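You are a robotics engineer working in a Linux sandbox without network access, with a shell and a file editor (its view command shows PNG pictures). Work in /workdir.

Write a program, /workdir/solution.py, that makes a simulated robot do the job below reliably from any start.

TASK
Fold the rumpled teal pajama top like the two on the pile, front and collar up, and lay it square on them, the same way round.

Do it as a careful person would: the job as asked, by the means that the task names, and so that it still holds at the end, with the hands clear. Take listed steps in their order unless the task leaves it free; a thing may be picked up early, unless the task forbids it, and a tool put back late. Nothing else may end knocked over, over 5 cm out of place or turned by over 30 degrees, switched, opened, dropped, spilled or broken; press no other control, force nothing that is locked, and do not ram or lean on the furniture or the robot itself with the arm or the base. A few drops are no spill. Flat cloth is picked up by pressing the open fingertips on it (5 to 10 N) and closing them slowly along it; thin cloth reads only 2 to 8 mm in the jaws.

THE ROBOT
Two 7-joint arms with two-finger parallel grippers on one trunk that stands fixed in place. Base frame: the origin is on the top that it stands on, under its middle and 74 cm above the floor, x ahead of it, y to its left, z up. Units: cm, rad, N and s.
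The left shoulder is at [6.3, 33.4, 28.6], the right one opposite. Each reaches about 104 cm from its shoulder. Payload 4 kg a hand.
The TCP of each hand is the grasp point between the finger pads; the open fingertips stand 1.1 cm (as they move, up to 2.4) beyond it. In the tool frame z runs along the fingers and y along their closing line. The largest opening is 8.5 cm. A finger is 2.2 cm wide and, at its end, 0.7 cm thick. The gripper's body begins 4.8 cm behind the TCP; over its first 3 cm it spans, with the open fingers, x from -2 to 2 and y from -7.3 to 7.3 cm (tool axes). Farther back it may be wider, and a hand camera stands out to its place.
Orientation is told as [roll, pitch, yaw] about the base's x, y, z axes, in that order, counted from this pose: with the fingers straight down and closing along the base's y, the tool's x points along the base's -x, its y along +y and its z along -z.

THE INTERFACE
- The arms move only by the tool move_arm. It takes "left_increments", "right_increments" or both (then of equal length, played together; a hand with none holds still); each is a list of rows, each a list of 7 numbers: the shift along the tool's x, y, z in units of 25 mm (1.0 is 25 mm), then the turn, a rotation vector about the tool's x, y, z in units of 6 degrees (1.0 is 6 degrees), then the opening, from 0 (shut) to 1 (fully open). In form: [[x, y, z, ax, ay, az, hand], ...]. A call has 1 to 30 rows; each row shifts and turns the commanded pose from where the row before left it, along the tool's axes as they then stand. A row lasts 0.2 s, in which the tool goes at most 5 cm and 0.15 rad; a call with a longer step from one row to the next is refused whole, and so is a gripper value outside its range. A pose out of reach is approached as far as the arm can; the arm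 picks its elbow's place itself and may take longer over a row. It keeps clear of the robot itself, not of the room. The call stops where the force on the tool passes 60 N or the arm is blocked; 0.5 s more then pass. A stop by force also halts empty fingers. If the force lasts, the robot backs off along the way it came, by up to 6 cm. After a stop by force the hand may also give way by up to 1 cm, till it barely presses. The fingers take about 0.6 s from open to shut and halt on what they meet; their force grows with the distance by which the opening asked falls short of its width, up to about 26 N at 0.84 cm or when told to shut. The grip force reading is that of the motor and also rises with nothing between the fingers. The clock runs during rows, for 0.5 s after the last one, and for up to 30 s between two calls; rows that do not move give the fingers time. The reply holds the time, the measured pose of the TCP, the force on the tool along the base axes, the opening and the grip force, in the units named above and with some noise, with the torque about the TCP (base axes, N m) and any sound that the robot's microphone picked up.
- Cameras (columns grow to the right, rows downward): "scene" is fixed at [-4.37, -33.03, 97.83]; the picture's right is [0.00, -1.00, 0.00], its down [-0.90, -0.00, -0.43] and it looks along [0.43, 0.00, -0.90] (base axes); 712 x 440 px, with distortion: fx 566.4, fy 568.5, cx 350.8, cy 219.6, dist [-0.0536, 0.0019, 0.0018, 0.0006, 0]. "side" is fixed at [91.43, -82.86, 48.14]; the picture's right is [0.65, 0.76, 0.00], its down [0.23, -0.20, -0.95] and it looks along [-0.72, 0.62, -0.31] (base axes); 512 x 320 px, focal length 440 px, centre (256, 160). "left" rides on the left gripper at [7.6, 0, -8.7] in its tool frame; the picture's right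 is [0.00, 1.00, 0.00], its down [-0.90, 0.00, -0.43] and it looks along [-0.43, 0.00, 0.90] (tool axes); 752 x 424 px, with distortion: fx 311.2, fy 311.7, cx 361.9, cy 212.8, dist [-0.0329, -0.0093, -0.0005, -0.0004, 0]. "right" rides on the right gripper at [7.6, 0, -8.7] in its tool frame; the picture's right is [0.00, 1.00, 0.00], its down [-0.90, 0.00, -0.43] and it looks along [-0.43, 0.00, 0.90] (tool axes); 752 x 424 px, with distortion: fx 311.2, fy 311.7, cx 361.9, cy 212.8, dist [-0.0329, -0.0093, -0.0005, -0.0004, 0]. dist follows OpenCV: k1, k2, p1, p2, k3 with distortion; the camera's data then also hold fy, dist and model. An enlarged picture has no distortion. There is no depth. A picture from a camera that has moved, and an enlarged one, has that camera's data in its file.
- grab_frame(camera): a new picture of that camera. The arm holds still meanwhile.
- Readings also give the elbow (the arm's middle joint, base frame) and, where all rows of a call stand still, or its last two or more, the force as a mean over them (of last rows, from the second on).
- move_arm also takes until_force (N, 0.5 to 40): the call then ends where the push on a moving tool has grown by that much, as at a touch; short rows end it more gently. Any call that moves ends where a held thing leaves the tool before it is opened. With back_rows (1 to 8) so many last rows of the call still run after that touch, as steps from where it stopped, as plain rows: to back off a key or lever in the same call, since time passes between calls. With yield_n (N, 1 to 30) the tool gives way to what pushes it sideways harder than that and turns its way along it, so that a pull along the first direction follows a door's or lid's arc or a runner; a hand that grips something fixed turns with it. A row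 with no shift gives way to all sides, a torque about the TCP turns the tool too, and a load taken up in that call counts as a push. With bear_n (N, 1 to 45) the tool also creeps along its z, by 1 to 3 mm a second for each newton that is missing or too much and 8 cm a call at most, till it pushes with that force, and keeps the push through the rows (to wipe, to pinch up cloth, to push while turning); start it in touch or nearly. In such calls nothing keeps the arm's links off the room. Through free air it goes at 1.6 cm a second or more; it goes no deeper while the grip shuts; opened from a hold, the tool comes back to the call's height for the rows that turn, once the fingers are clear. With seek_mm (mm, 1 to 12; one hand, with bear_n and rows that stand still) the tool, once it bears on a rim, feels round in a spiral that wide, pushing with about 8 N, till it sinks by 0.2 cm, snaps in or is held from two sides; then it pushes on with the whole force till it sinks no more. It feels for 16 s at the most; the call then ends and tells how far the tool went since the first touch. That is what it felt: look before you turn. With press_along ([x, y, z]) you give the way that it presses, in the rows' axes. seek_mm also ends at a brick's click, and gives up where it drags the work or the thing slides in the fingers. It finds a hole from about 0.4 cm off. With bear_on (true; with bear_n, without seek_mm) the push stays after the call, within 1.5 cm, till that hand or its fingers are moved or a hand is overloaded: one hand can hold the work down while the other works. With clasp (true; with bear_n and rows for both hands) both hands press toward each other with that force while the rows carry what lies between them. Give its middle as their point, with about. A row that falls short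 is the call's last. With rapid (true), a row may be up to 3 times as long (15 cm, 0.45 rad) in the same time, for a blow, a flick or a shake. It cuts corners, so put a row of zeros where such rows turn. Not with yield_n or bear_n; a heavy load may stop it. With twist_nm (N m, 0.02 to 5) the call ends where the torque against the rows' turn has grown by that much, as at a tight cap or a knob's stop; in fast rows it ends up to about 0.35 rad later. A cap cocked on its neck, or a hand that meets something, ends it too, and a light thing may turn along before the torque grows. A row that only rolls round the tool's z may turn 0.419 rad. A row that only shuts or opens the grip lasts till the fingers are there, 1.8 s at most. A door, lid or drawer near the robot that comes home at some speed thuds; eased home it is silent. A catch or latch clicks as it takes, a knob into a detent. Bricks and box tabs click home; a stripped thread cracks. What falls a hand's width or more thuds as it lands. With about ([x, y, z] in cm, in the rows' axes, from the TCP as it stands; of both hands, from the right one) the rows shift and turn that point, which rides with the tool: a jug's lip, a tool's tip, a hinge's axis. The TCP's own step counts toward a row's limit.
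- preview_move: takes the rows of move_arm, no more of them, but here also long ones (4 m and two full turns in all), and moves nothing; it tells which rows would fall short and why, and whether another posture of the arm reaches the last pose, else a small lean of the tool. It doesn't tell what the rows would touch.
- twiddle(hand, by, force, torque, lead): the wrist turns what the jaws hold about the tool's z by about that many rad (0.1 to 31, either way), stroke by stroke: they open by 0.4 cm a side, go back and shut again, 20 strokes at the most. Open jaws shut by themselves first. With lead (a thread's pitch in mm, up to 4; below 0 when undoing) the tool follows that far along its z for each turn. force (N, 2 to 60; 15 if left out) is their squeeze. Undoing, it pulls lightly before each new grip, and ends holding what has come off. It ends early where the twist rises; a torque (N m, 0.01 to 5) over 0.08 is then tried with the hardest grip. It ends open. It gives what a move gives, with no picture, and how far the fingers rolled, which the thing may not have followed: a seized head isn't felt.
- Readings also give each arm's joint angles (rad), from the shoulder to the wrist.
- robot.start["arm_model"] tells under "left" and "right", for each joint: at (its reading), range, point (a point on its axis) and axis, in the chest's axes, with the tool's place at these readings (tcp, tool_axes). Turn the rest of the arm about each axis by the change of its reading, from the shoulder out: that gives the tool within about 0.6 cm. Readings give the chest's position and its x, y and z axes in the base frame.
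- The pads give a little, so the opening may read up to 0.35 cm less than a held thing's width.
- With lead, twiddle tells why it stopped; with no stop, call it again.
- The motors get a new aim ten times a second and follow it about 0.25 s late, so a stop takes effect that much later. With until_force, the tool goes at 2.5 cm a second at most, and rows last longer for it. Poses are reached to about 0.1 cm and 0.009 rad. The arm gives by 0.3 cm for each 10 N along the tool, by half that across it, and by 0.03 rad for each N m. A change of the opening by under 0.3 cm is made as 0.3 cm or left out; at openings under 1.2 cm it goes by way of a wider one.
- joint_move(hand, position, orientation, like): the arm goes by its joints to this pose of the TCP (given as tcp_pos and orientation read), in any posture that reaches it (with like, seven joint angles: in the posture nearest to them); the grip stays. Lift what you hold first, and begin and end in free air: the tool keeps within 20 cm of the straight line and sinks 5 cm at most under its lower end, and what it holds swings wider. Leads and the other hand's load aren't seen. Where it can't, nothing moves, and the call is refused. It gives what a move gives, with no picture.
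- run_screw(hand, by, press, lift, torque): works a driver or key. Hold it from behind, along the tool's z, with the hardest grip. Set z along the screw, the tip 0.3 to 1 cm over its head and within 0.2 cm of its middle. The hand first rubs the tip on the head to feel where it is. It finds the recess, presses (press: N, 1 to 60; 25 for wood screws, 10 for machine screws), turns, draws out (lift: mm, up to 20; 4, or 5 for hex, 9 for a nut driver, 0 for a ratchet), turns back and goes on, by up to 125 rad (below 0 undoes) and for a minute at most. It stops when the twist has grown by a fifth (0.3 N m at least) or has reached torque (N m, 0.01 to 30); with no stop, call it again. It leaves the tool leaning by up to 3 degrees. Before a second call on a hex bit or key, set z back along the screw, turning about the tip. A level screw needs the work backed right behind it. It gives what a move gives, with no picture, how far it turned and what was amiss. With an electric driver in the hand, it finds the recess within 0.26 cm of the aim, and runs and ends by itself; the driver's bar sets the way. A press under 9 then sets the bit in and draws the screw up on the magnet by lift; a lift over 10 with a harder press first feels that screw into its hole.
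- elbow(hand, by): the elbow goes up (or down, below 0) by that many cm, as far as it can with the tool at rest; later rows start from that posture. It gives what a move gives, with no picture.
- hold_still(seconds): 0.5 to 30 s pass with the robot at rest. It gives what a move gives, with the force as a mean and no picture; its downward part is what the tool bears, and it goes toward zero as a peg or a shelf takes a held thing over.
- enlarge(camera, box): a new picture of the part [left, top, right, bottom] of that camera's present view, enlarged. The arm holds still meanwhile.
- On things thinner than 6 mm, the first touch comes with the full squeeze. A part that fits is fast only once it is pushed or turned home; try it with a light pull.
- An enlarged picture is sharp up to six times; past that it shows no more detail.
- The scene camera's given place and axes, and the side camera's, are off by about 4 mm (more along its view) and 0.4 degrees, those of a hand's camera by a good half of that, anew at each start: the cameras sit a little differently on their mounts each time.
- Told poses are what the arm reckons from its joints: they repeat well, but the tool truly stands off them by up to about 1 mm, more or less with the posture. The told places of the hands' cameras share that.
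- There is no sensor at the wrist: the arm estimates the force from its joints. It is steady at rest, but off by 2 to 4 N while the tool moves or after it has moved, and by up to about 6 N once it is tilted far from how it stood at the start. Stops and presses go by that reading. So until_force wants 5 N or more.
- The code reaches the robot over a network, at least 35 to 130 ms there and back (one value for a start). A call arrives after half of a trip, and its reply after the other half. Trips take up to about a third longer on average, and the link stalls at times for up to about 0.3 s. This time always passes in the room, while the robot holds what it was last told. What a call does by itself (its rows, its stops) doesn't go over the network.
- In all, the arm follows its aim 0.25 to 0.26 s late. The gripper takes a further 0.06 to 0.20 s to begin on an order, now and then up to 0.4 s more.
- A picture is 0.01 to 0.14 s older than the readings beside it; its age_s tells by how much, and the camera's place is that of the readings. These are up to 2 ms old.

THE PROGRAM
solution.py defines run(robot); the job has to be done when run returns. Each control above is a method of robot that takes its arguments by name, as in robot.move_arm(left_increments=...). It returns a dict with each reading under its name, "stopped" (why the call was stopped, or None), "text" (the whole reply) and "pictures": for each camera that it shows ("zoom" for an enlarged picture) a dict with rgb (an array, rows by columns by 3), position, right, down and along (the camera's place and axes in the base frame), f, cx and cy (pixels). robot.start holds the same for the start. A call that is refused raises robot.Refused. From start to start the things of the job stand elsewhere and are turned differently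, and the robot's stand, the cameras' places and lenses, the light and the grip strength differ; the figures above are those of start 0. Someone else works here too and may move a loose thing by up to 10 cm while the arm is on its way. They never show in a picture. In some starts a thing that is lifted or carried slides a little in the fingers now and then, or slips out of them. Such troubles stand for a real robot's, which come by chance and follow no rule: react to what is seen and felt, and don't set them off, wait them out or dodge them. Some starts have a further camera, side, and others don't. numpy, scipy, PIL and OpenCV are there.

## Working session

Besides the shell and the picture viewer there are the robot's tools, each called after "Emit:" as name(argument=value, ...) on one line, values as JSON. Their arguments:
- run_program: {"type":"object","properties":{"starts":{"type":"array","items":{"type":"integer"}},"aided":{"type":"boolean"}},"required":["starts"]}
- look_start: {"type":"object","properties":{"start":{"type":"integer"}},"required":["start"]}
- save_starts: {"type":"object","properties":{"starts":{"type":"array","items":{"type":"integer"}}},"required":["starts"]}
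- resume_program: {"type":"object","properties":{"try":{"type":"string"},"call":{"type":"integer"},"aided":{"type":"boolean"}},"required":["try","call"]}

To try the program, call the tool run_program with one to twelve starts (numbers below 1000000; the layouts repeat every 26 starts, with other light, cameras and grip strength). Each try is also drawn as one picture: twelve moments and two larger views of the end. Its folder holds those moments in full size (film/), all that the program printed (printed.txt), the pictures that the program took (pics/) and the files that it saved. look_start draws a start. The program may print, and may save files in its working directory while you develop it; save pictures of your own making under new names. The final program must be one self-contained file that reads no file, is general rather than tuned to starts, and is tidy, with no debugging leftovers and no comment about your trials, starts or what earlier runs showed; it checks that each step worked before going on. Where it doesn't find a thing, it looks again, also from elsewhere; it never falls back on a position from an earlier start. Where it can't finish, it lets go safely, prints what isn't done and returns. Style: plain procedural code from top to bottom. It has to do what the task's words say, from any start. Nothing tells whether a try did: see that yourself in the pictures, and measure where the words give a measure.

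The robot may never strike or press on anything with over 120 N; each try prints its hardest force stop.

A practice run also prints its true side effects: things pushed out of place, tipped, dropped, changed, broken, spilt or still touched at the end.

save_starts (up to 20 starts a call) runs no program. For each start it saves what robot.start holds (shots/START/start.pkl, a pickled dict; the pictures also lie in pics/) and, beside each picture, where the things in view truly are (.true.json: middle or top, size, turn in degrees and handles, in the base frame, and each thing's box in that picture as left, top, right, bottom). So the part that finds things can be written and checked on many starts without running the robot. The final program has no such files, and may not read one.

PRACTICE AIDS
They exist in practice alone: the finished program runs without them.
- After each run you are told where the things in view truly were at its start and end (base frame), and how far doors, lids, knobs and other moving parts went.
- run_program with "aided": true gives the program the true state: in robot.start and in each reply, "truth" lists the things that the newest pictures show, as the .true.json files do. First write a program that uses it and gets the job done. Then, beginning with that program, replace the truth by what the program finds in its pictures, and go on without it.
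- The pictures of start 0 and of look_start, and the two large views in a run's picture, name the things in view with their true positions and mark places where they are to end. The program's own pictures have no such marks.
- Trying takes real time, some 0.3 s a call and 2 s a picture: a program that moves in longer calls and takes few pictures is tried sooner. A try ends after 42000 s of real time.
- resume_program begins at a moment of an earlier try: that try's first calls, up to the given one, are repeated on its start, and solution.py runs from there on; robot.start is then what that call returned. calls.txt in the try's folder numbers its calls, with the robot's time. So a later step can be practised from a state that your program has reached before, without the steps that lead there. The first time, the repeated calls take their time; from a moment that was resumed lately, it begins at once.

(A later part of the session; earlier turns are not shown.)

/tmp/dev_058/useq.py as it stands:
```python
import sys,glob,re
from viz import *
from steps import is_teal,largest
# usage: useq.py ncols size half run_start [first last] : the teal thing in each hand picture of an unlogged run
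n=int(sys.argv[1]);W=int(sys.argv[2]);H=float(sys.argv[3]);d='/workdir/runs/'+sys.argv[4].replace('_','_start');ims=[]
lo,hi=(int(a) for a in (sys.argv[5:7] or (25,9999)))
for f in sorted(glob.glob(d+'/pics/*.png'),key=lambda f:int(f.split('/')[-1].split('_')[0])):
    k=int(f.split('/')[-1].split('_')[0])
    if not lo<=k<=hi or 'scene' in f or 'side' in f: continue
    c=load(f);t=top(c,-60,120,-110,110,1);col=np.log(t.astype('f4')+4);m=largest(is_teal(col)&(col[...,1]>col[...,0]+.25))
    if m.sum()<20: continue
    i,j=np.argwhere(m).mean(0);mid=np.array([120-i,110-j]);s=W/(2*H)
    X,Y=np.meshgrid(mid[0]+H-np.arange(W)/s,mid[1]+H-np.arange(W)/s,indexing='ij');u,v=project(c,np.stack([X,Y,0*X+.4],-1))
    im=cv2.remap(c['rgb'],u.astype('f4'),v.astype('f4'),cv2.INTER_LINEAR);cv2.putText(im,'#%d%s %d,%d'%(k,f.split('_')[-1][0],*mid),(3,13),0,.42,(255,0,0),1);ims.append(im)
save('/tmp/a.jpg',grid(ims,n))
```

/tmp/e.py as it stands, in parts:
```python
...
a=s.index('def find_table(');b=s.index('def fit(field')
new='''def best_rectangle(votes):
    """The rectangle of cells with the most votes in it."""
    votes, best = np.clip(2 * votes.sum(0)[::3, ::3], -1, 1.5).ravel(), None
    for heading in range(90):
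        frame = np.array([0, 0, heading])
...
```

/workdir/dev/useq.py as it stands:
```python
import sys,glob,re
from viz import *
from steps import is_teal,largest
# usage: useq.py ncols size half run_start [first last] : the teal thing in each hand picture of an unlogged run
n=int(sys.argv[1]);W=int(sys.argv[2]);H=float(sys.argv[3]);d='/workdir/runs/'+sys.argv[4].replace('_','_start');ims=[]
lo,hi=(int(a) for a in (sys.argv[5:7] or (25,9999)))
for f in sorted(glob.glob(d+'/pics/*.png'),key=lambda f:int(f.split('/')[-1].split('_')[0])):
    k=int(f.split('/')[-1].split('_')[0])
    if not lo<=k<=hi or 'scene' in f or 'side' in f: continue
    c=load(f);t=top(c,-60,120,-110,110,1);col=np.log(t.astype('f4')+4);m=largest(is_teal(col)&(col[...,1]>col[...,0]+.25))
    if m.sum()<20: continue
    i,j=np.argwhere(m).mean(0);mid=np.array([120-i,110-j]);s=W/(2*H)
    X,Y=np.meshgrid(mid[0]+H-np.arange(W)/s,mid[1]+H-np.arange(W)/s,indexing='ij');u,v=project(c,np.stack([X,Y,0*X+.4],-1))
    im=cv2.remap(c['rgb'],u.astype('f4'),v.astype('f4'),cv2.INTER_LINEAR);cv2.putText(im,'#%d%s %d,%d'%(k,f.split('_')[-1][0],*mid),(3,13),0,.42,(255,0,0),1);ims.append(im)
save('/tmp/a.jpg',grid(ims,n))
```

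```bash
cd /workdir/dev; cp ../solution.py /tmp/solution_062.py; cat fst.py; python3 fst.py 062_160:56.4:27.7:181 062_161:59.5:-6.1:136 062_162:-12.7:21.3:-89 062_163:80.7:-34.4:136 062_164:80.7:-34.4:136 062_165:57.7:-26.4:91
```

```text
import sys,glob,re,pickle
import viz
from steps import *
import steps
np.set_printoptions(suppress=True,linewidth=200,precision=1)
# usage: fst.py run_start:x:y:heading ... : the end stack against the true pile
ims=[]
for a in sys.argv[1:]:
    n,x,y,h=a.split(':');F=np.array([x,y,h],float);d='/workdir/runs/'+n.replace('_','_start')
    T=norm(GRID-F[:2],axis=2)<30
    rig=SimpleNamespace(table=T,robot=SimpleNamespace(say=lambda *a:0,pile=None));set_pile(rig,F)
    f=sorted(glob.glob(d+'/pics/*.png'),key=lambda f:int(f.split('/')[-1].split('_')[0]))[-1];c=viz.load(f)
    steps.look=lambda rig,target,z,height:find_top([c],T,z);z=5.4
    r=see_stack(rig,F.copy())
    print(n,r and 'size %s corner err %s flaw %.2f collar %.1f turn %.1f'%(r.size,corner_errors(rig,r.frame,r.size)[:4].ravel(),r.flaw,r.collar,nearest(r.frame[2]-F[2],0,360)), r and 'beyond pile edges %s'%np.concatenate([within(F,r.top.rim).max(0)-np.array(FOLDED)/2,-within(F,r.top.rim).min(0)-np.array(FOLDED)/2]))
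    W,H=400,17;s=W/(2*H);B,A=np.meshgrid(H-np.arange(W)/s,-H+np.arange(W)/s,indexing='ij');P=at(F,np.stack([A,B],-1));u,v=viz.project(c,np.dstack([P,0*A+z]))
    im=cv2.remap(c['rgb'],u.astype('f4'),v.astype('f4'),cv2.INTER_CUBIC);px=lambda Q:np.round((Q*[1,-1]+H)*s).astype('i4')
    cv2.polylines(im,[px(box(*FOLDED))],True,(255,0,0));cv2.putText(im,n,(3,15),0,.5,(255,0,0),2)
    ims.append(im)
viz.save('/tmp/a.jpg',viz.grid(ims,4))
062_160 size [18.9 23.2] corner err [-0.2 -0.2 -0.2  1.2 -1.9  1.4 -1.9  0.1] flaw 0.65 collar 1.2 turn 4.1 beyond pile edges [-0.8  0.6  1.9  0.1]
062_161 size [18.5 23.9] corner err [-0.  -1.  -0.5  0.  -1.8  1.  -1.3 -0. ] flaw 0.70 collar 1.2 turn 3.1 beyond pile edges [-0.6  0.7  1.2  1. ]
062_162 size [17.5 23.8] corner err [ 1.7 -0.6  0.2  1.  -1.9  1.8 -0.4  0.3] flaw 0.84 collar 1.5 turn 4.9 beyond pile edges [-0.6  1.1  0.5  0.6]
062_163 size [17.5 23.7] corner err [ 0.3  0.2 -1.1 -0.5 -0.2  0.2  1.3  0.9] flaw 0.57 collar 0.5 turn -2.3 beyond pile edges [-0.5  0.4 -0.1  0.5]
062_164 size [18.7 24.3] corner err [ 0.  -1.3 -0.2 -1.7  0.3 -0.3  0.5  0.1] flaw 0.76 collar 1.8 turn -1.2 beyond pile edges [ 0.2 -0.   0.1  2. ]
062_165 size [18.6 24.2] corner err [-0.1 -0.9 -0.3 -1.1 -0.1  0.2  0.1  0.4] flaw 0.72 collar 1.0 turn -0.5 beyond pile edges [0.4 0.4 0.3 1.5]
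```

View /tmp/a.jpg

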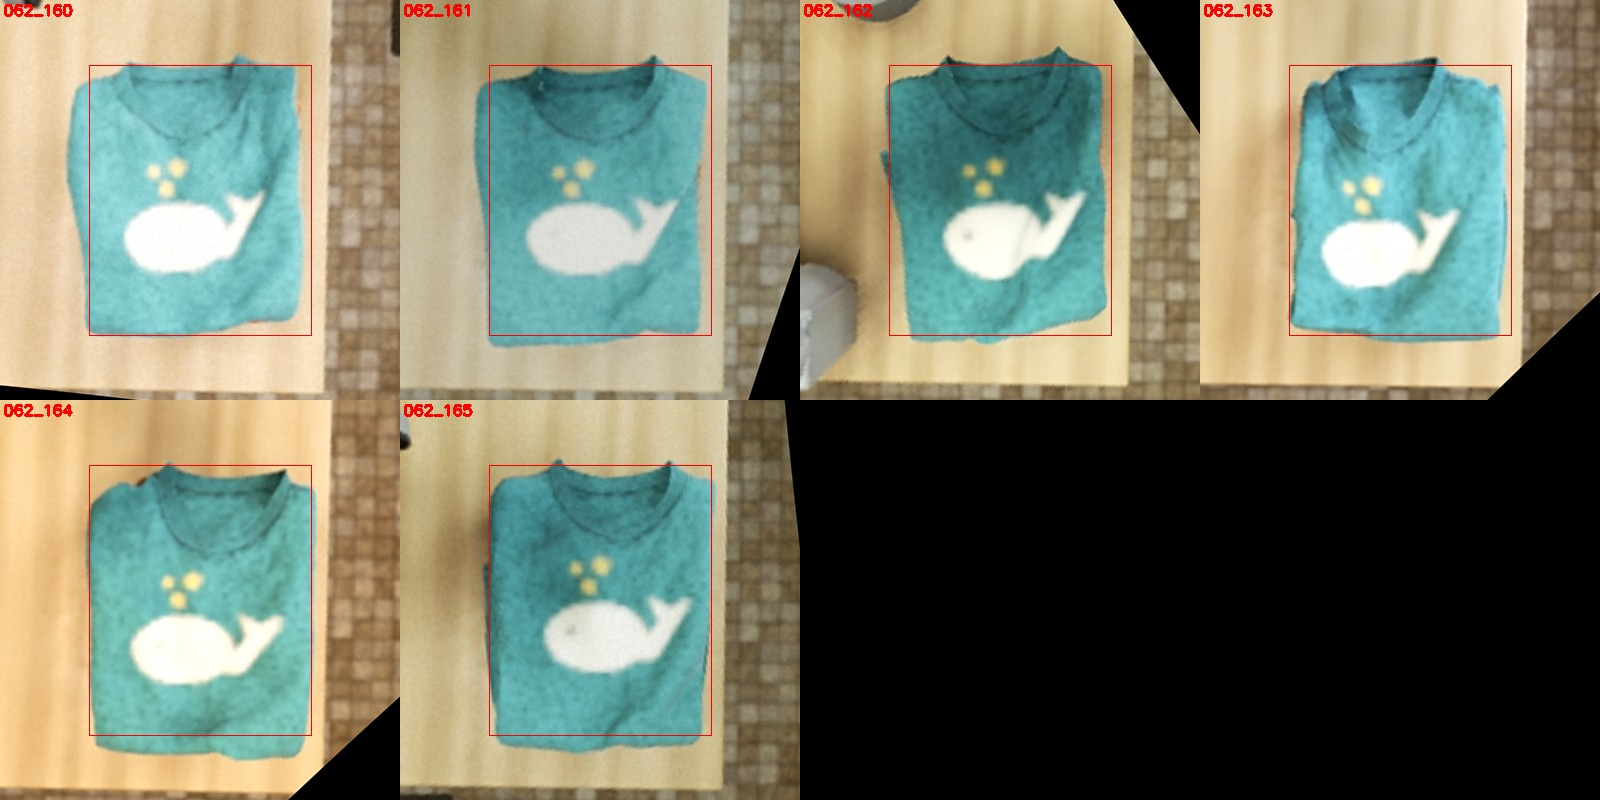

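```bash
cd /workdir/dev; for r in 160 161 162; do python3 useq.py 14 140 36 062_$r; cp /tmp/a.jpg /tmp/a$r.jpg; done; python3 -c "
import cv2,numpy as np
cv2.imwrite('/tmp/a.jpg',np.vstack([cv2.imread('/tmp/a%d.jpg'%r) for r in (160,161)]))"; grep -c . ../runs/062_start16*/calls.txt; head -5 ../runs/062_start160/calls.txt | cut -c1-200
```

```text
../runs/062_start160/calls.txt:315
../runs/062_start161/calls.txt:445
../runs/062_start162/calls.txt:442
../runs/062_start163/calls.txt:138
../runs/062_start164/calls.txt:127
../runs/062_start165/calls.txt:201
1 8.1 s joint_move
2 16.0 s joint_move
3 16.9 s joint_move
4 17.9 s move_arm
5 18.0 s grab_frame
```

View /tmp/a.jpg

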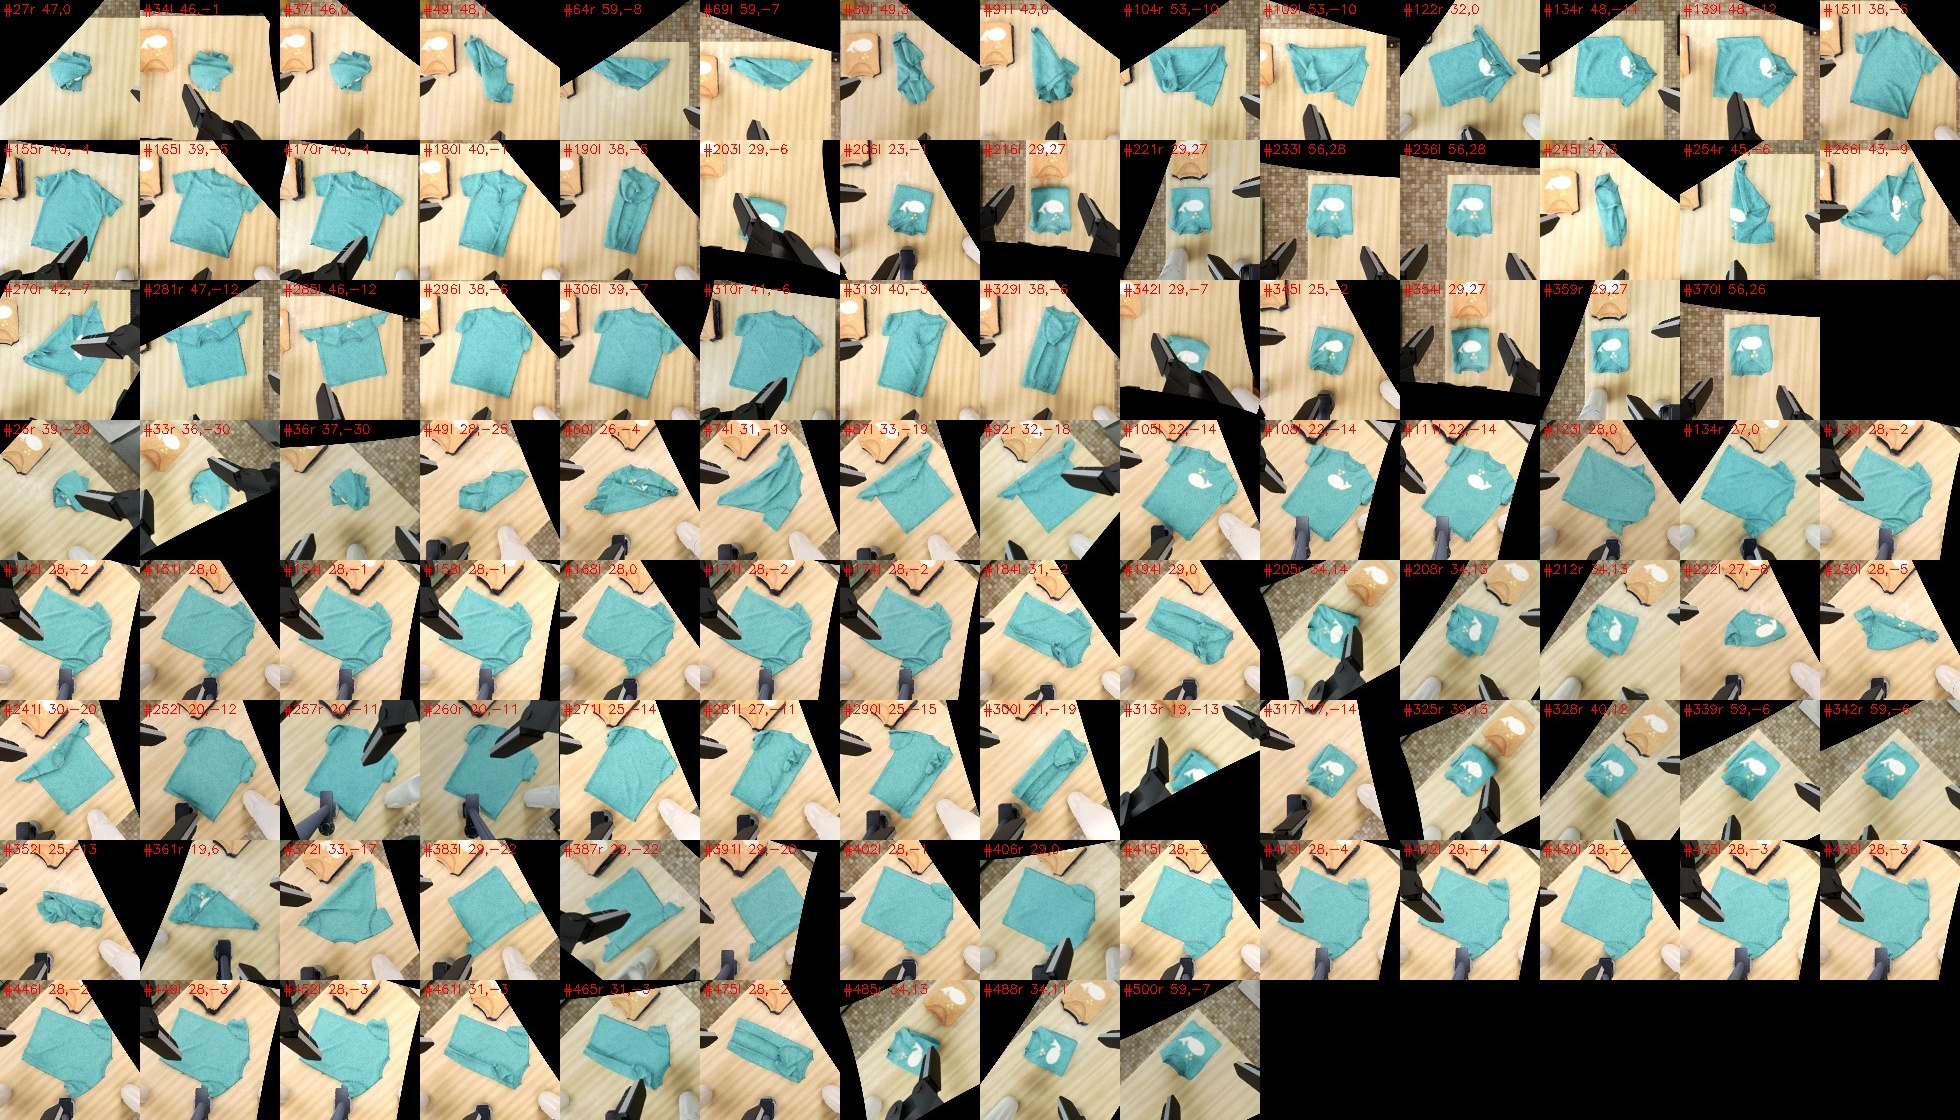

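View /tmp/a162.jpg

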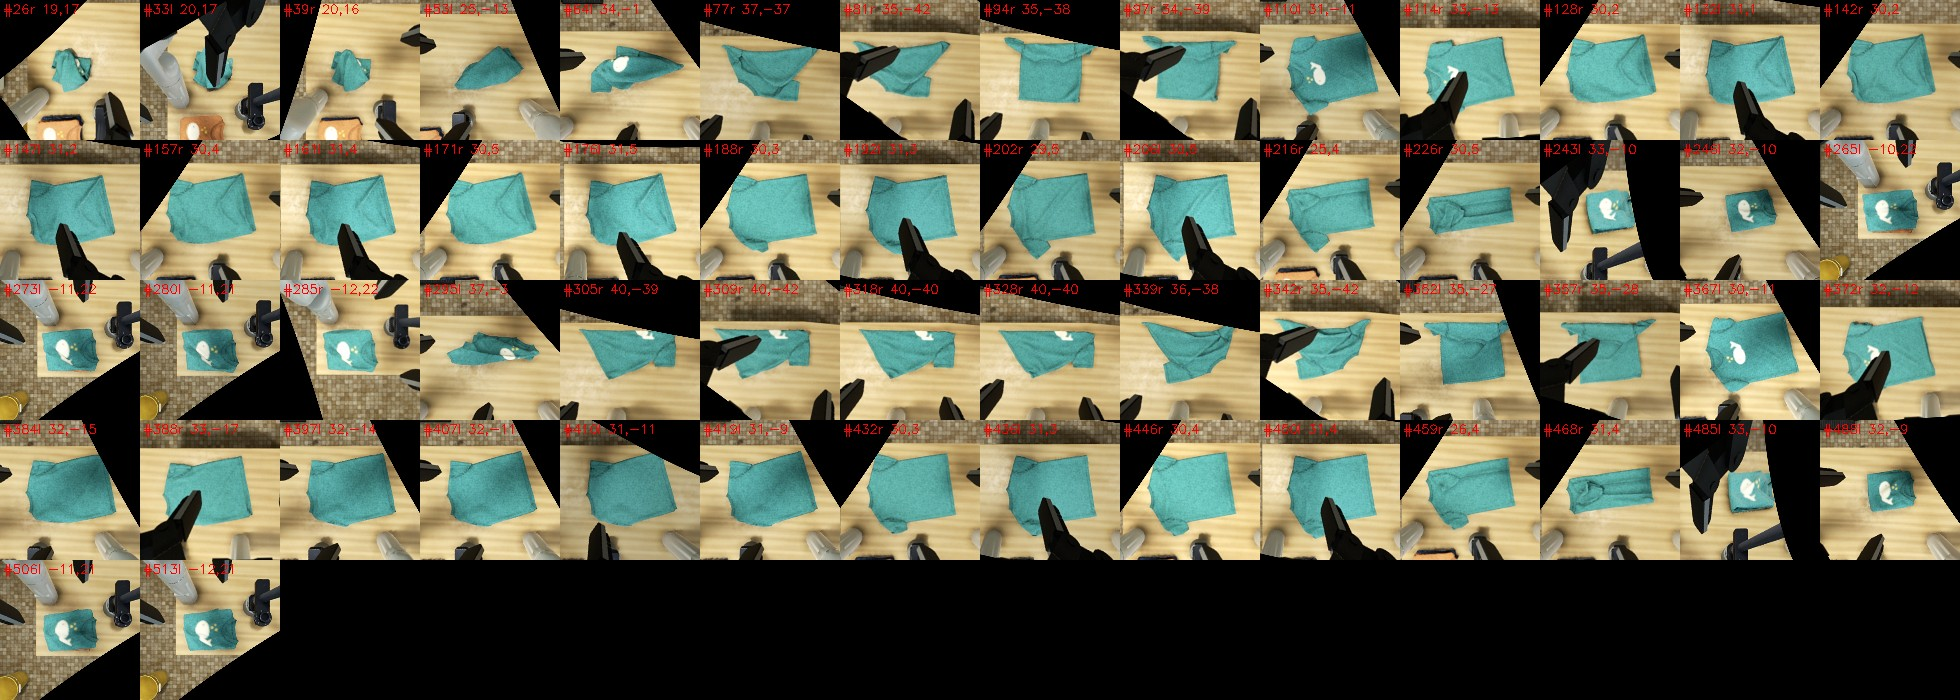

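Emit:
run_program(starts=[166,167,168,169,170,171])

```text
start 166: the program ran to its end; ended at 376 s after 125 calls; force stops 0; side effects: none; picture: runs/063_start166/film.png
truly, at the start (base frame, cm): teal pajama top middle [26.8, -15.5, 2.2], its own corners (two of the hem, then the upper outer ends) [[27.7, -21.0, 0.3], [26.4, -15.0, 0.2], [33.7, -14.1, 0.1], [14.6, -16.6, 0.2]], the middle of its top edge [24.7, -10.2, 0.2], 22% lying open; folded pajama top middle [52.7, -21.4, 3.1], turned 1.0 degrees; folded pajama top middle [52.6, -20.6, 1.0], turned -1.0 degrees
truly, at the end (base frame, cm): teal pajama top middle [52.1, -22.8, 5.4], its own corners (two of the hem, then the upper outer ends) [[47.4, -17.4, 4.9], [56.4, -18.0, 4.5], [55.1, -17.6, 5.4], [54.0, -15.3, 5.4]], the middle of its top edge [51.1, -9.4, 4.2], 32% lying open; folded pajama top middle [52.7, -21.4, 3.1], turned 1.0 degrees; folded pajama top middle [52.6, -20.6, 1.0], turned -1.0 degrees
The top lies folded on the pile.

start 167: the program ran to its end; ended at 502 s after 164 calls; force stops 0; side effects: none; picture: runs/063_start167/film.png
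truly, at the start (base frame, cm): teal pajama top middle [59.5, -43.7, 2.2], its own corners (two of the hem, then the upper outer ends) [[65.0, -43.4, 0.3], [58.9, -44.0, 0.2], [58.7, -36.7, 0.1], [59.3, -56.0, 0.2]], the middle of its top edge [53.9, -45.2, 0.2], 22% lying open
truly, at the end (base frame, cm): teal pajama top middle [84.7, -31.3, 5.3], its own corners (two of the hem, then the upper outer ends) [[78.6, -28.8, 4.8], [83.8, -23.0, 5.0], [84.4, -23.9, 5.2], [81.3, -28.8, 4.6]], the middle of its top edge [76.5, -22.6, 4.4], 29% lying open; folded pajama top middle [84.2, -30.8, 3.1], turned 46.0 degrees; folded pajama top middle [83.6, -30.4, 1.0], turned 44.0 degrees
The top lies folded on the pile.

start 168: the program ran to its end; ended at 891 s after 280 calls; force stops 0; side effects: none; picture: runs/063_start168/film.png
truly, at the start (base frame, cm): teal pajama top middle [56.0, 1.4, 2.2], its own corners (two of the hem, then the upper outer ends) [[61.5, 1.5, 0.3], [55.3, 1.0, 0.2], [55.5, 8.4, 0.1], [55.3, -10.9, 0.2]], the middle of its top edge [50.3, 0.1, 0.2], 22% lying open; folded pajama top middle [56.4, 27.7, 3.1], turned 91.0 degrees; folded pajama top middle [55.6, 27.6, 1.0], turned 89.0 degrees
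truly, at the end (base frame, cm): teal pajama top middle [58.0, 27.8, 5.4], its own corners (two of the hem, then the upper outer ends) [[51.3, 23.9, 5.4], [49.9, 30.1, 5.0], [58.7, 25.9, 4.6], [58.1, 20.2, 5.5]], the middle of its top edge [45.7, 28.7, 4.3], 29% lying open; folded pajama top middle [56.4, 27.7, 3.1], turned 91.0 degrees; folded pajama top middle [55.6, 27.6, 1.0], turned 89.0 degrees
The top lies folded on the pile.

start 169: the program ran to its end; ended at 542 s after 167 calls; force stops 0; side effects: none; picture: runs/063_start169/film.png
truly, at the start (base frame, cm): teal pajama top middle [60.0, -46.3, 2.2], its own corners (two of the hem, then the upper outer ends) [[64.6, -49.4, 0.3], [59.3, -46.3, 0.2], [63.5, -40.3, 0.1], [52.5, -56.1, 0.2]], the middle of its top edge [54.6, -44.3, 0.2], 22% lying open
truly, at the end (base frame, cm): teal pajama top middle [86.0, -31.3, 5.6], its own corners (two of the hem, then the upper outer ends) [[78.9, -27.9, 4.6], [84.2, -23.5, 4.8], [92.7, -29.0, 5.0], [82.2, -37.8, 5.0]], the middle of its top edge [77.1, -21.7, 4.3], 29% lying open; folded pajama top middle [84.2, -30.8, 3.1], turned 46.0 degrees; folded pajama top middle [83.6, -30.4, 1.0], turned 44.0 degrees
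The top lies folded on the pile.

start 170: the program ran to its end; ended at 1598 s after 400 calls; force stops 0; side effects: none; picture: runs/063_start170/film.png
truly, at the start (base frame, cm): teal pajama top middle [32.1, -13.3, 2.2], its own corners (two of the hem, then the upper outer ends) [[37.5, -14.4, 0.3], [31.4, -13.5, 0.2], [33.1, -6.3, 0.1], [28.9, -25.2, 0.2]], the middle of its top edge [26.3, -13.4, 0.2], 22% lying open; folded pajama top middle [52.4, 1.0, 3.1], turned 46.0 degrees; folded pajama top middle [51.8, 1.4, 1.0], turned 44.0 degrees
truly, at the end (base frame, cm): teal pajama top middle [53.8, 0.1, 5.4], its own corners (two of the hem, then the upper outer ends) [[45.7, 2.3, 5.0], [51.0, 8.4, 5.0], [48.4, 2.0, 4.7], [53.5, 6.4, 5.5]], the middle of its top edge [45.7, 8.6, 4.3], 29% lying open; folded pajama top middle [52.5, 0.9, 3.1], turned 47.0 degrees; folded pajama top middle [51.8, 1.4, 1.0], turned 45.0 degrees
The top lies folded on the pile.

start 171: the program ran to its end; ended at 2494 s after 744 calls; force stops 0; side effects: none; picture: runs/063_start171/film.png
truly, at the start (base frame, cm): teal pajama top middle [60.5, 52.9, 2.2], its own corners (two of the hem, then the upper outer ends) [[61.6, 58.3, 0.3], [60.7, 52.2, 0.2], [53.6, 53.9, 0.1], [72.4, 49.6, 0.2]], the middle of its top edge [60.6, 47.1, 0.2], 22% lying open; folded pajama top middle [37.9, 70.1, 3.1], turned 136.0 degrees; folded pajama top middle [37.5, 69.4, 1.0], turned 134.0 degrees
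truly, at the end (base frame, cm): teal pajama top middle [38.7, 71.0, 5.4], its own corners (two of the hem, then the upper outer ends) [[36.2, 63.6, 5.1], [32.4, 68.6, 5.0], [32.5, 70.5, 5.2], [37.5, 64.9, 5.0]], the middle of its top edge [30.1, 63.2, 4.3], 29% lying open; folded pajama top middle [37.9, 70.1, 3.1], turned 136.0 degrees; folded pajama top middle [37.5, 69.4, 1.0], turned 134.0 degrees
The top lies folded on the pile.
```

```bash
cd /workdir/dev; python3 useq.py 16 122 36 063_171; cp /tmp/a.jpg /tmp/b.jpg; python3 fst.py 063_166:52.7:-21.4:91 063_167:84.2:-30.8:136 063_168:56.4:27.7:181 063_169:84.2:-30.8:136 063_170:52.5:0.9:137 063_171:37.9:70.1:226
```

```text
063_166 size [19.  24.4] corner err [ 0.3 -1.3  0.3  0.3 -1.7  1.7 -1.8  0.1] flaw 0.85 collar 0.5 turn 4.9 beyond pile edges [-0.5  1.2  1.8  1.5]
063_167 size [18.6 23.8] corner err [-0.1  0.4 -0.4 -0.5  0.8  0.4  1.1  1.3] flaw 0.48 collar -0.2 turn -2.7 beyond pile edges [0.5 0.9 0.2 0.2]
063_168 size [18.9 23.6] corner err [ 0.8 -1.1  0.9 -0.7  0.3 -0.   0.3 -0.5] flaw 0.54 collar 1.2 turn 1.3 beyond pile edges [ 0.8 -0.5 -0.4  1.2]
063_169 size [19.  23.7] corner err [ 1.1  0.   1.2 -0.2  1.6  0.5  1.5  0.8] flaw 0.54 collar -0.8 turn -0.8 beyond pile edges [ 1.7  0.6 -1.   0.5]
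063_170 size [18.1 22.7] corner err [ 0.9 -0.7  0.1 -0.6 -0.  -0.8  0.7 -0.9] flaw 0.70 collar 1.0 turn 0.4 beyond pile edges [ 0.7 -0.9 -0.3  0.9]
063_171 size [19.4 22.6] corner err [-0.1 -0.3  0.4  0.2 -0.2 -0.1 -0.7 -0.6] flaw 0.83 collar 1.2 turn 1.4 beyond pile edges [ 1.2 -0.5  0.7  0.5]
```

View /tmp/a.jpg

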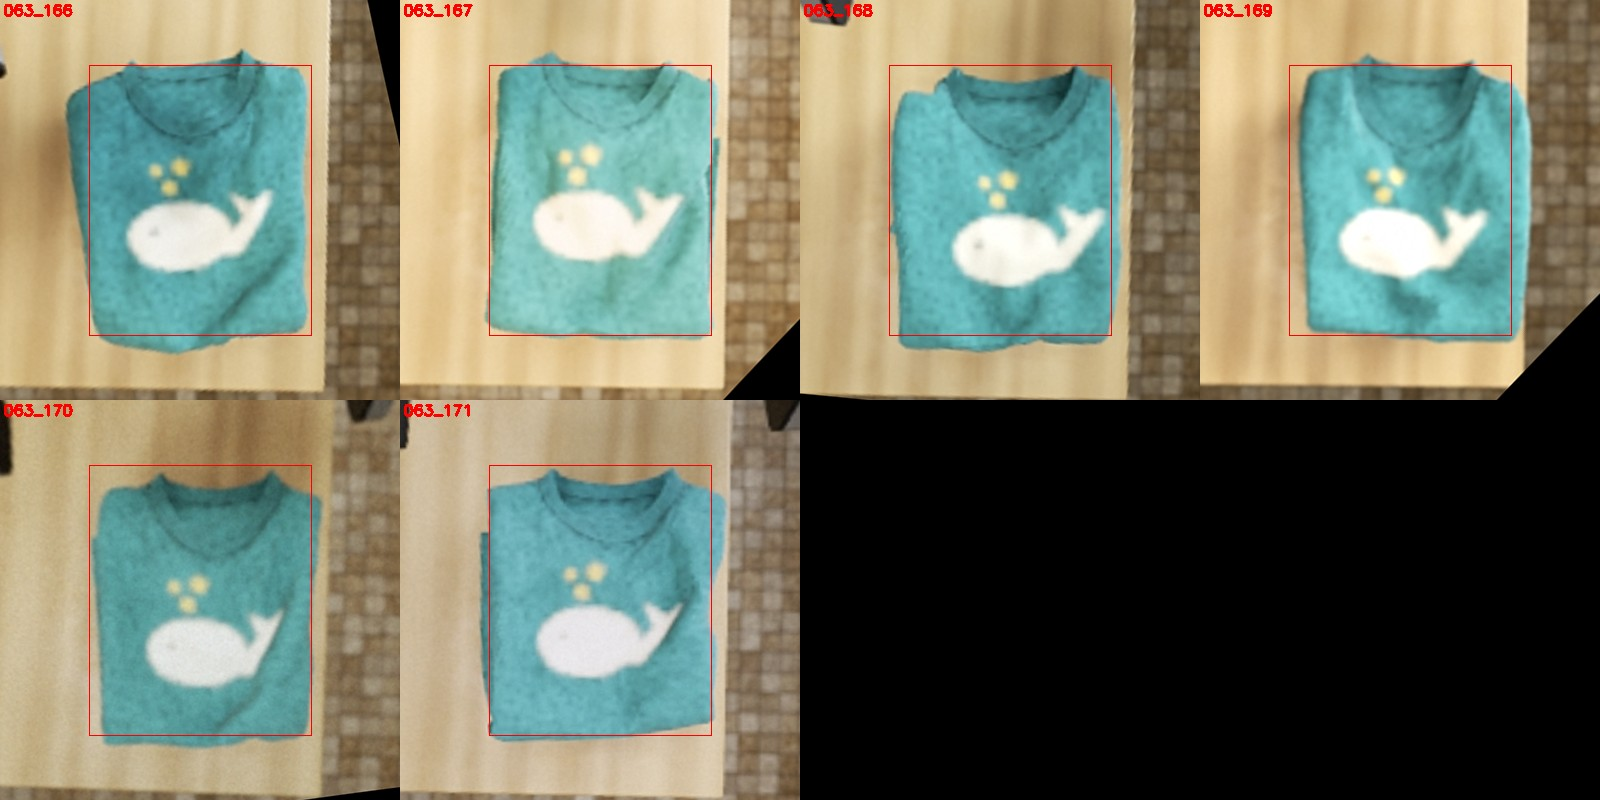

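View /tmp/b.jpg

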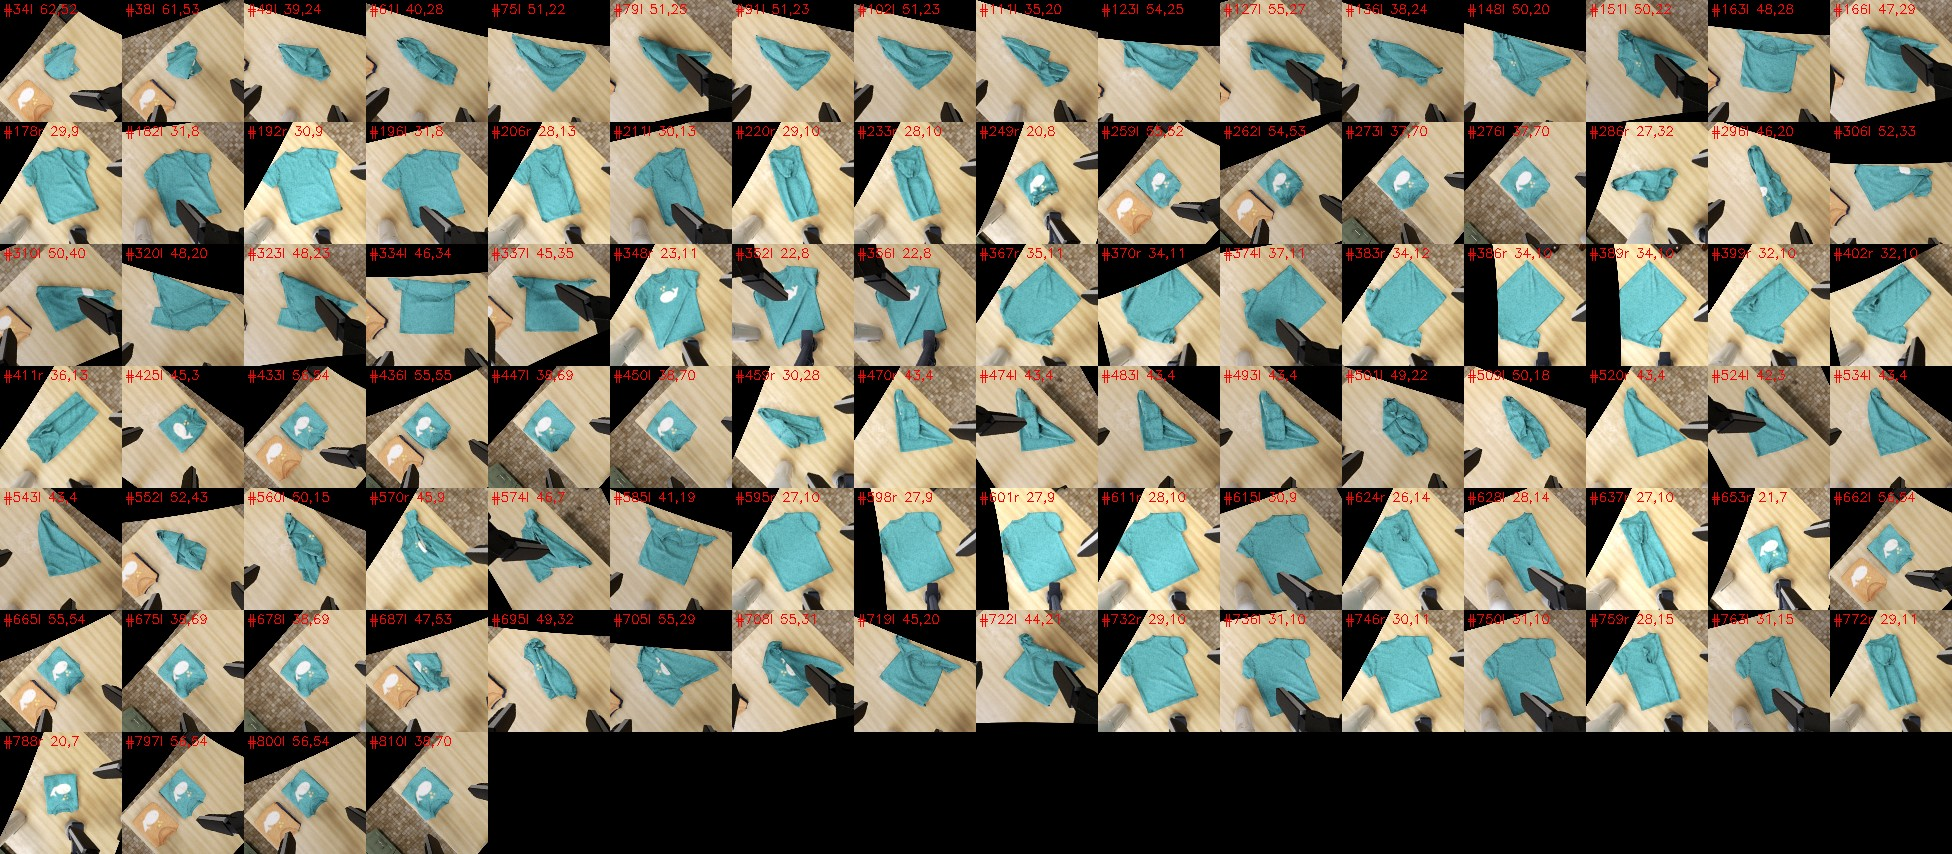

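Emit:
run_program(starts=[158,175,180,181])

```text
start 158: the program ran to its end; ended at 2264 s after 725 calls; force stops 0; side effects: none; picture: runs/064_start158/film.png
truly, at the start (base frame, cm): teal pajama top middle [29.5, -18.0, 2.2], its own corners (two of the hem, then the upper outer ends) [[34.8, -19.8, 0.3], [28.8, -18.2, 0.2], [31.4, -11.3, 0.1], [24.8, -29.4, 0.2]], the middle of its top edge [23.8, -17.4, 0.2], 22% lying open; folded pajama top middle [45.3, 1.0, 3.1], turned 46.0 degrees; folded pajama top middle [44.7, 1.4, 1.0], turned 44.0 degrees
truly, at the end (base frame, cm): teal pajama top middle [48.7, 2.3, 5.4], its own corners (two of the hem, then the upper outer ends) [[39.1, 3.4, 5.5], [44.7, 9.3, 5.1], [45.5, 9.3, 5.1], [47.5, -2.4, 5.2]], the middle of its top edge [39.9, 9.9, 4.3], 28% lying open; folded pajama top middle [49.8, 4.5, 3.1], turned 48.0 degrees; folded pajama top middle [47.5, 3.5, 1.0], turned 45.0 degrees
The top lies folded on the pile.

start 175: the program ran to its end; ended at 855 s after 249 calls; force stops 0; side effects: none; picture: runs/064_start175/film.png
truly, at the start (base frame, cm): teal pajama top middle [34.6, -14.2, 2.2], its own corners (two of the hem, then the upper outer ends) [[39.8, -16.3, 0.3], [33.9, -14.3, 0.2], [36.9, -7.6, 0.1], [29.3, -25.3, 0.2]], the middle of its top edge [28.9, -13.3, 0.2], 22% lying open; folded pajama top middle [52.4, 1.0, 3.1], turned 46.0 degrees; folded pajama top middle [51.8, 1.4, 1.0], turned 44.0 degrees
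truly, at the end (base frame, cm): teal pajama top middle [53.4, -0.5, 5.4], its own corners (two of the hem, then the upper outer ends) [[43.3, -0.8, 4.9], [49.7, 8.1, 4.9], [52.1, 4.6, 4.9], [48.3, -2.1, 5.2]], the middle of its top edge [46.1, 7.9, 4.6], 28% lying open; folded pajama top middle [52.4, 1.0, 3.1], turned 46.0 degrees; folded pajama top middle [51.8, 1.4, 1.0], turned 44.0 degrees
The top lies folded on the pile.

start 180: the program ran to its end; ended at 596 s after 190 calls; force stops 0; side effects: none; picture: runs/064_start180/film.png
truly, at the start (base frame, cm): teal pajama top middle [23.6, -2.2, 2.2], its own corners (two of the hem, then the upper outer ends) [[28.6, 0.3, 0.3], [23.2, -2.8, 0.2], [20.1, 3.9, 0.1], [28.4, -13.5, 0.2]], the middle of its top edge [19.1, -5.8, 0.2], 22% lying open; folded pajama top middle [26.4, 27.7, 3.1], turned 91.0 degrees; folded pajama top middle [25.6, 27.6, 1.0], turned 89.0 degrees
truly, at the end (base frame, cm): teal pajama top middle [27.5, 26.6, 5.3], its own corners (two of the hem, then the upper outer ends) [[20.9, 23.4, 5.1], [20.1, 29.5, 5.2], [28.4, 36.1, 4.3], [22.6, 30.1, 5.6]], the middle of its top edge [16.0, 28.4, 4.3], 29% lying open; folded pajama top middle [26.4, 27.7, 3.1], turned 91.0 degrees; folded pajama top middle [25.6, 27.6, 1.0], turned 89.0 degrees
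The top lies folded on the pile.

start 181: the program ran to its end; ended at 1515 s after 452 calls; force stops 0; side effects: none; picture: runs/064_start181/film.png
truly, at the start (base frame, cm): teal pajama top middle [44.4, 25.9, 2.2], its own corners (two of the hem, then the upper outer ends) [[45.3, 31.4, 0.3], [44.7, 25.2, 0.2], [37.5, 26.5, 0.1], [56.5, 23.3, 0.2]], the middle of its top edge [44.9, 20.1, 0.2], 22% lying open; folded pajama top middle [27.3, 45.3, 3.1], turned 136.0 degrees; folded pajama top middle [26.9, 44.7, 1.0], turned 134.0 degrees
truly, at the end (base frame, cm): teal pajama top middle [28.2, 46.6, 5.4], its own corners (two of the hem, then the upper outer ends) [[27.7, 38.7, 4.9], [21.3, 44.1, 5.1], [21.7, 49.4, 5.3], [27.7, 39.0, 5.1]], the middle of its top edge [20.4, 37.4, 4.3], 29% lying open; folded pajama top middle [27.3, 45.3, 3.1], turned 136.0 degrees; folded pajama top middle [26.9, 44.7, 1.0], turned 134.0 degrees
The top lies folded on the pile.
```

```bash
cd /workdir/dev; cmp ../solution.py /tmp/solution_062.py && echo same; cat pmove.py; python3 useq.py 16 122 40 064_158; cp /tmp/a.jpg /tmp/b.jpg; python3 fst.py 064_158:49.8:4.5:138 064_175:52.4:1.0:136 064_180:26.4:27.7:181 064_181:27.3:45.3:226
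```

```text
same
import sys,glob,pickle
import viz
from steps import *
np.set_printoptions(suppress=True,linewidth=200,precision=1)
for a in sys.argv[1:]:
    n,x,y,h=a.split(':');F=np.array([x,y,h],float);d='/workdir/runs/'+n.replace('_','_start');T=pickle.load(open('worlds.pkl','rb'))[int(n.split('_')[1])%26][0]
    num=lambda f:int(f.split('/')[-1].split('_')[0]);last=0
    for f in sorted(glob.glob(d+'/pics/*.png'),key=num):
        if num(f)<30: continue
        p=find_pile(viz.load(f),T,F[:2])
        if p is not None:
            if norm(p[:2]-F[:2])>1 or abs(nearest(p[2]-F[2],0,360))>3: print(n,last,'->',num(f),p);F=p
            last=num(f)
064_158 size [18.2 22.5] corner err [-1.1 -0.2 -1.9  1.3 -3.8  0.8 -3.  -0.8] flaw 0.83 collar 0.8 turn 4.9 beyond pile edges [-2.1  0.2  2.7  0.5]
064_175 size [18.3 22.2] corner err [ 0.8 -1.2  0.2 -0.4 -0.7 -1.2 -0.1 -1.9] flaw 0.73 collar 1.5 turn 2.3 beyond pile edges [-0.1 -1.4  0.5  1.4]
064_180 size [19.2 22.5] corner err [-2.   1.6 -1.8 -0.5  0.7 -1.   0.4  1.1] flaw 0.59 collar 0.5 turn -6.2 beyond pile edges [ 0.3  0.4  1.7 -0.4]
064_181 size [18.9 22.5] corner err [ 2.3 -1.8  2.   1.6 -2.1  0.8 -1.8 -2.6] flaw 0.65 collar 1.0 turn 10.4 beyond pile edges [ 1.7 -0.   0.6  1.2]
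```

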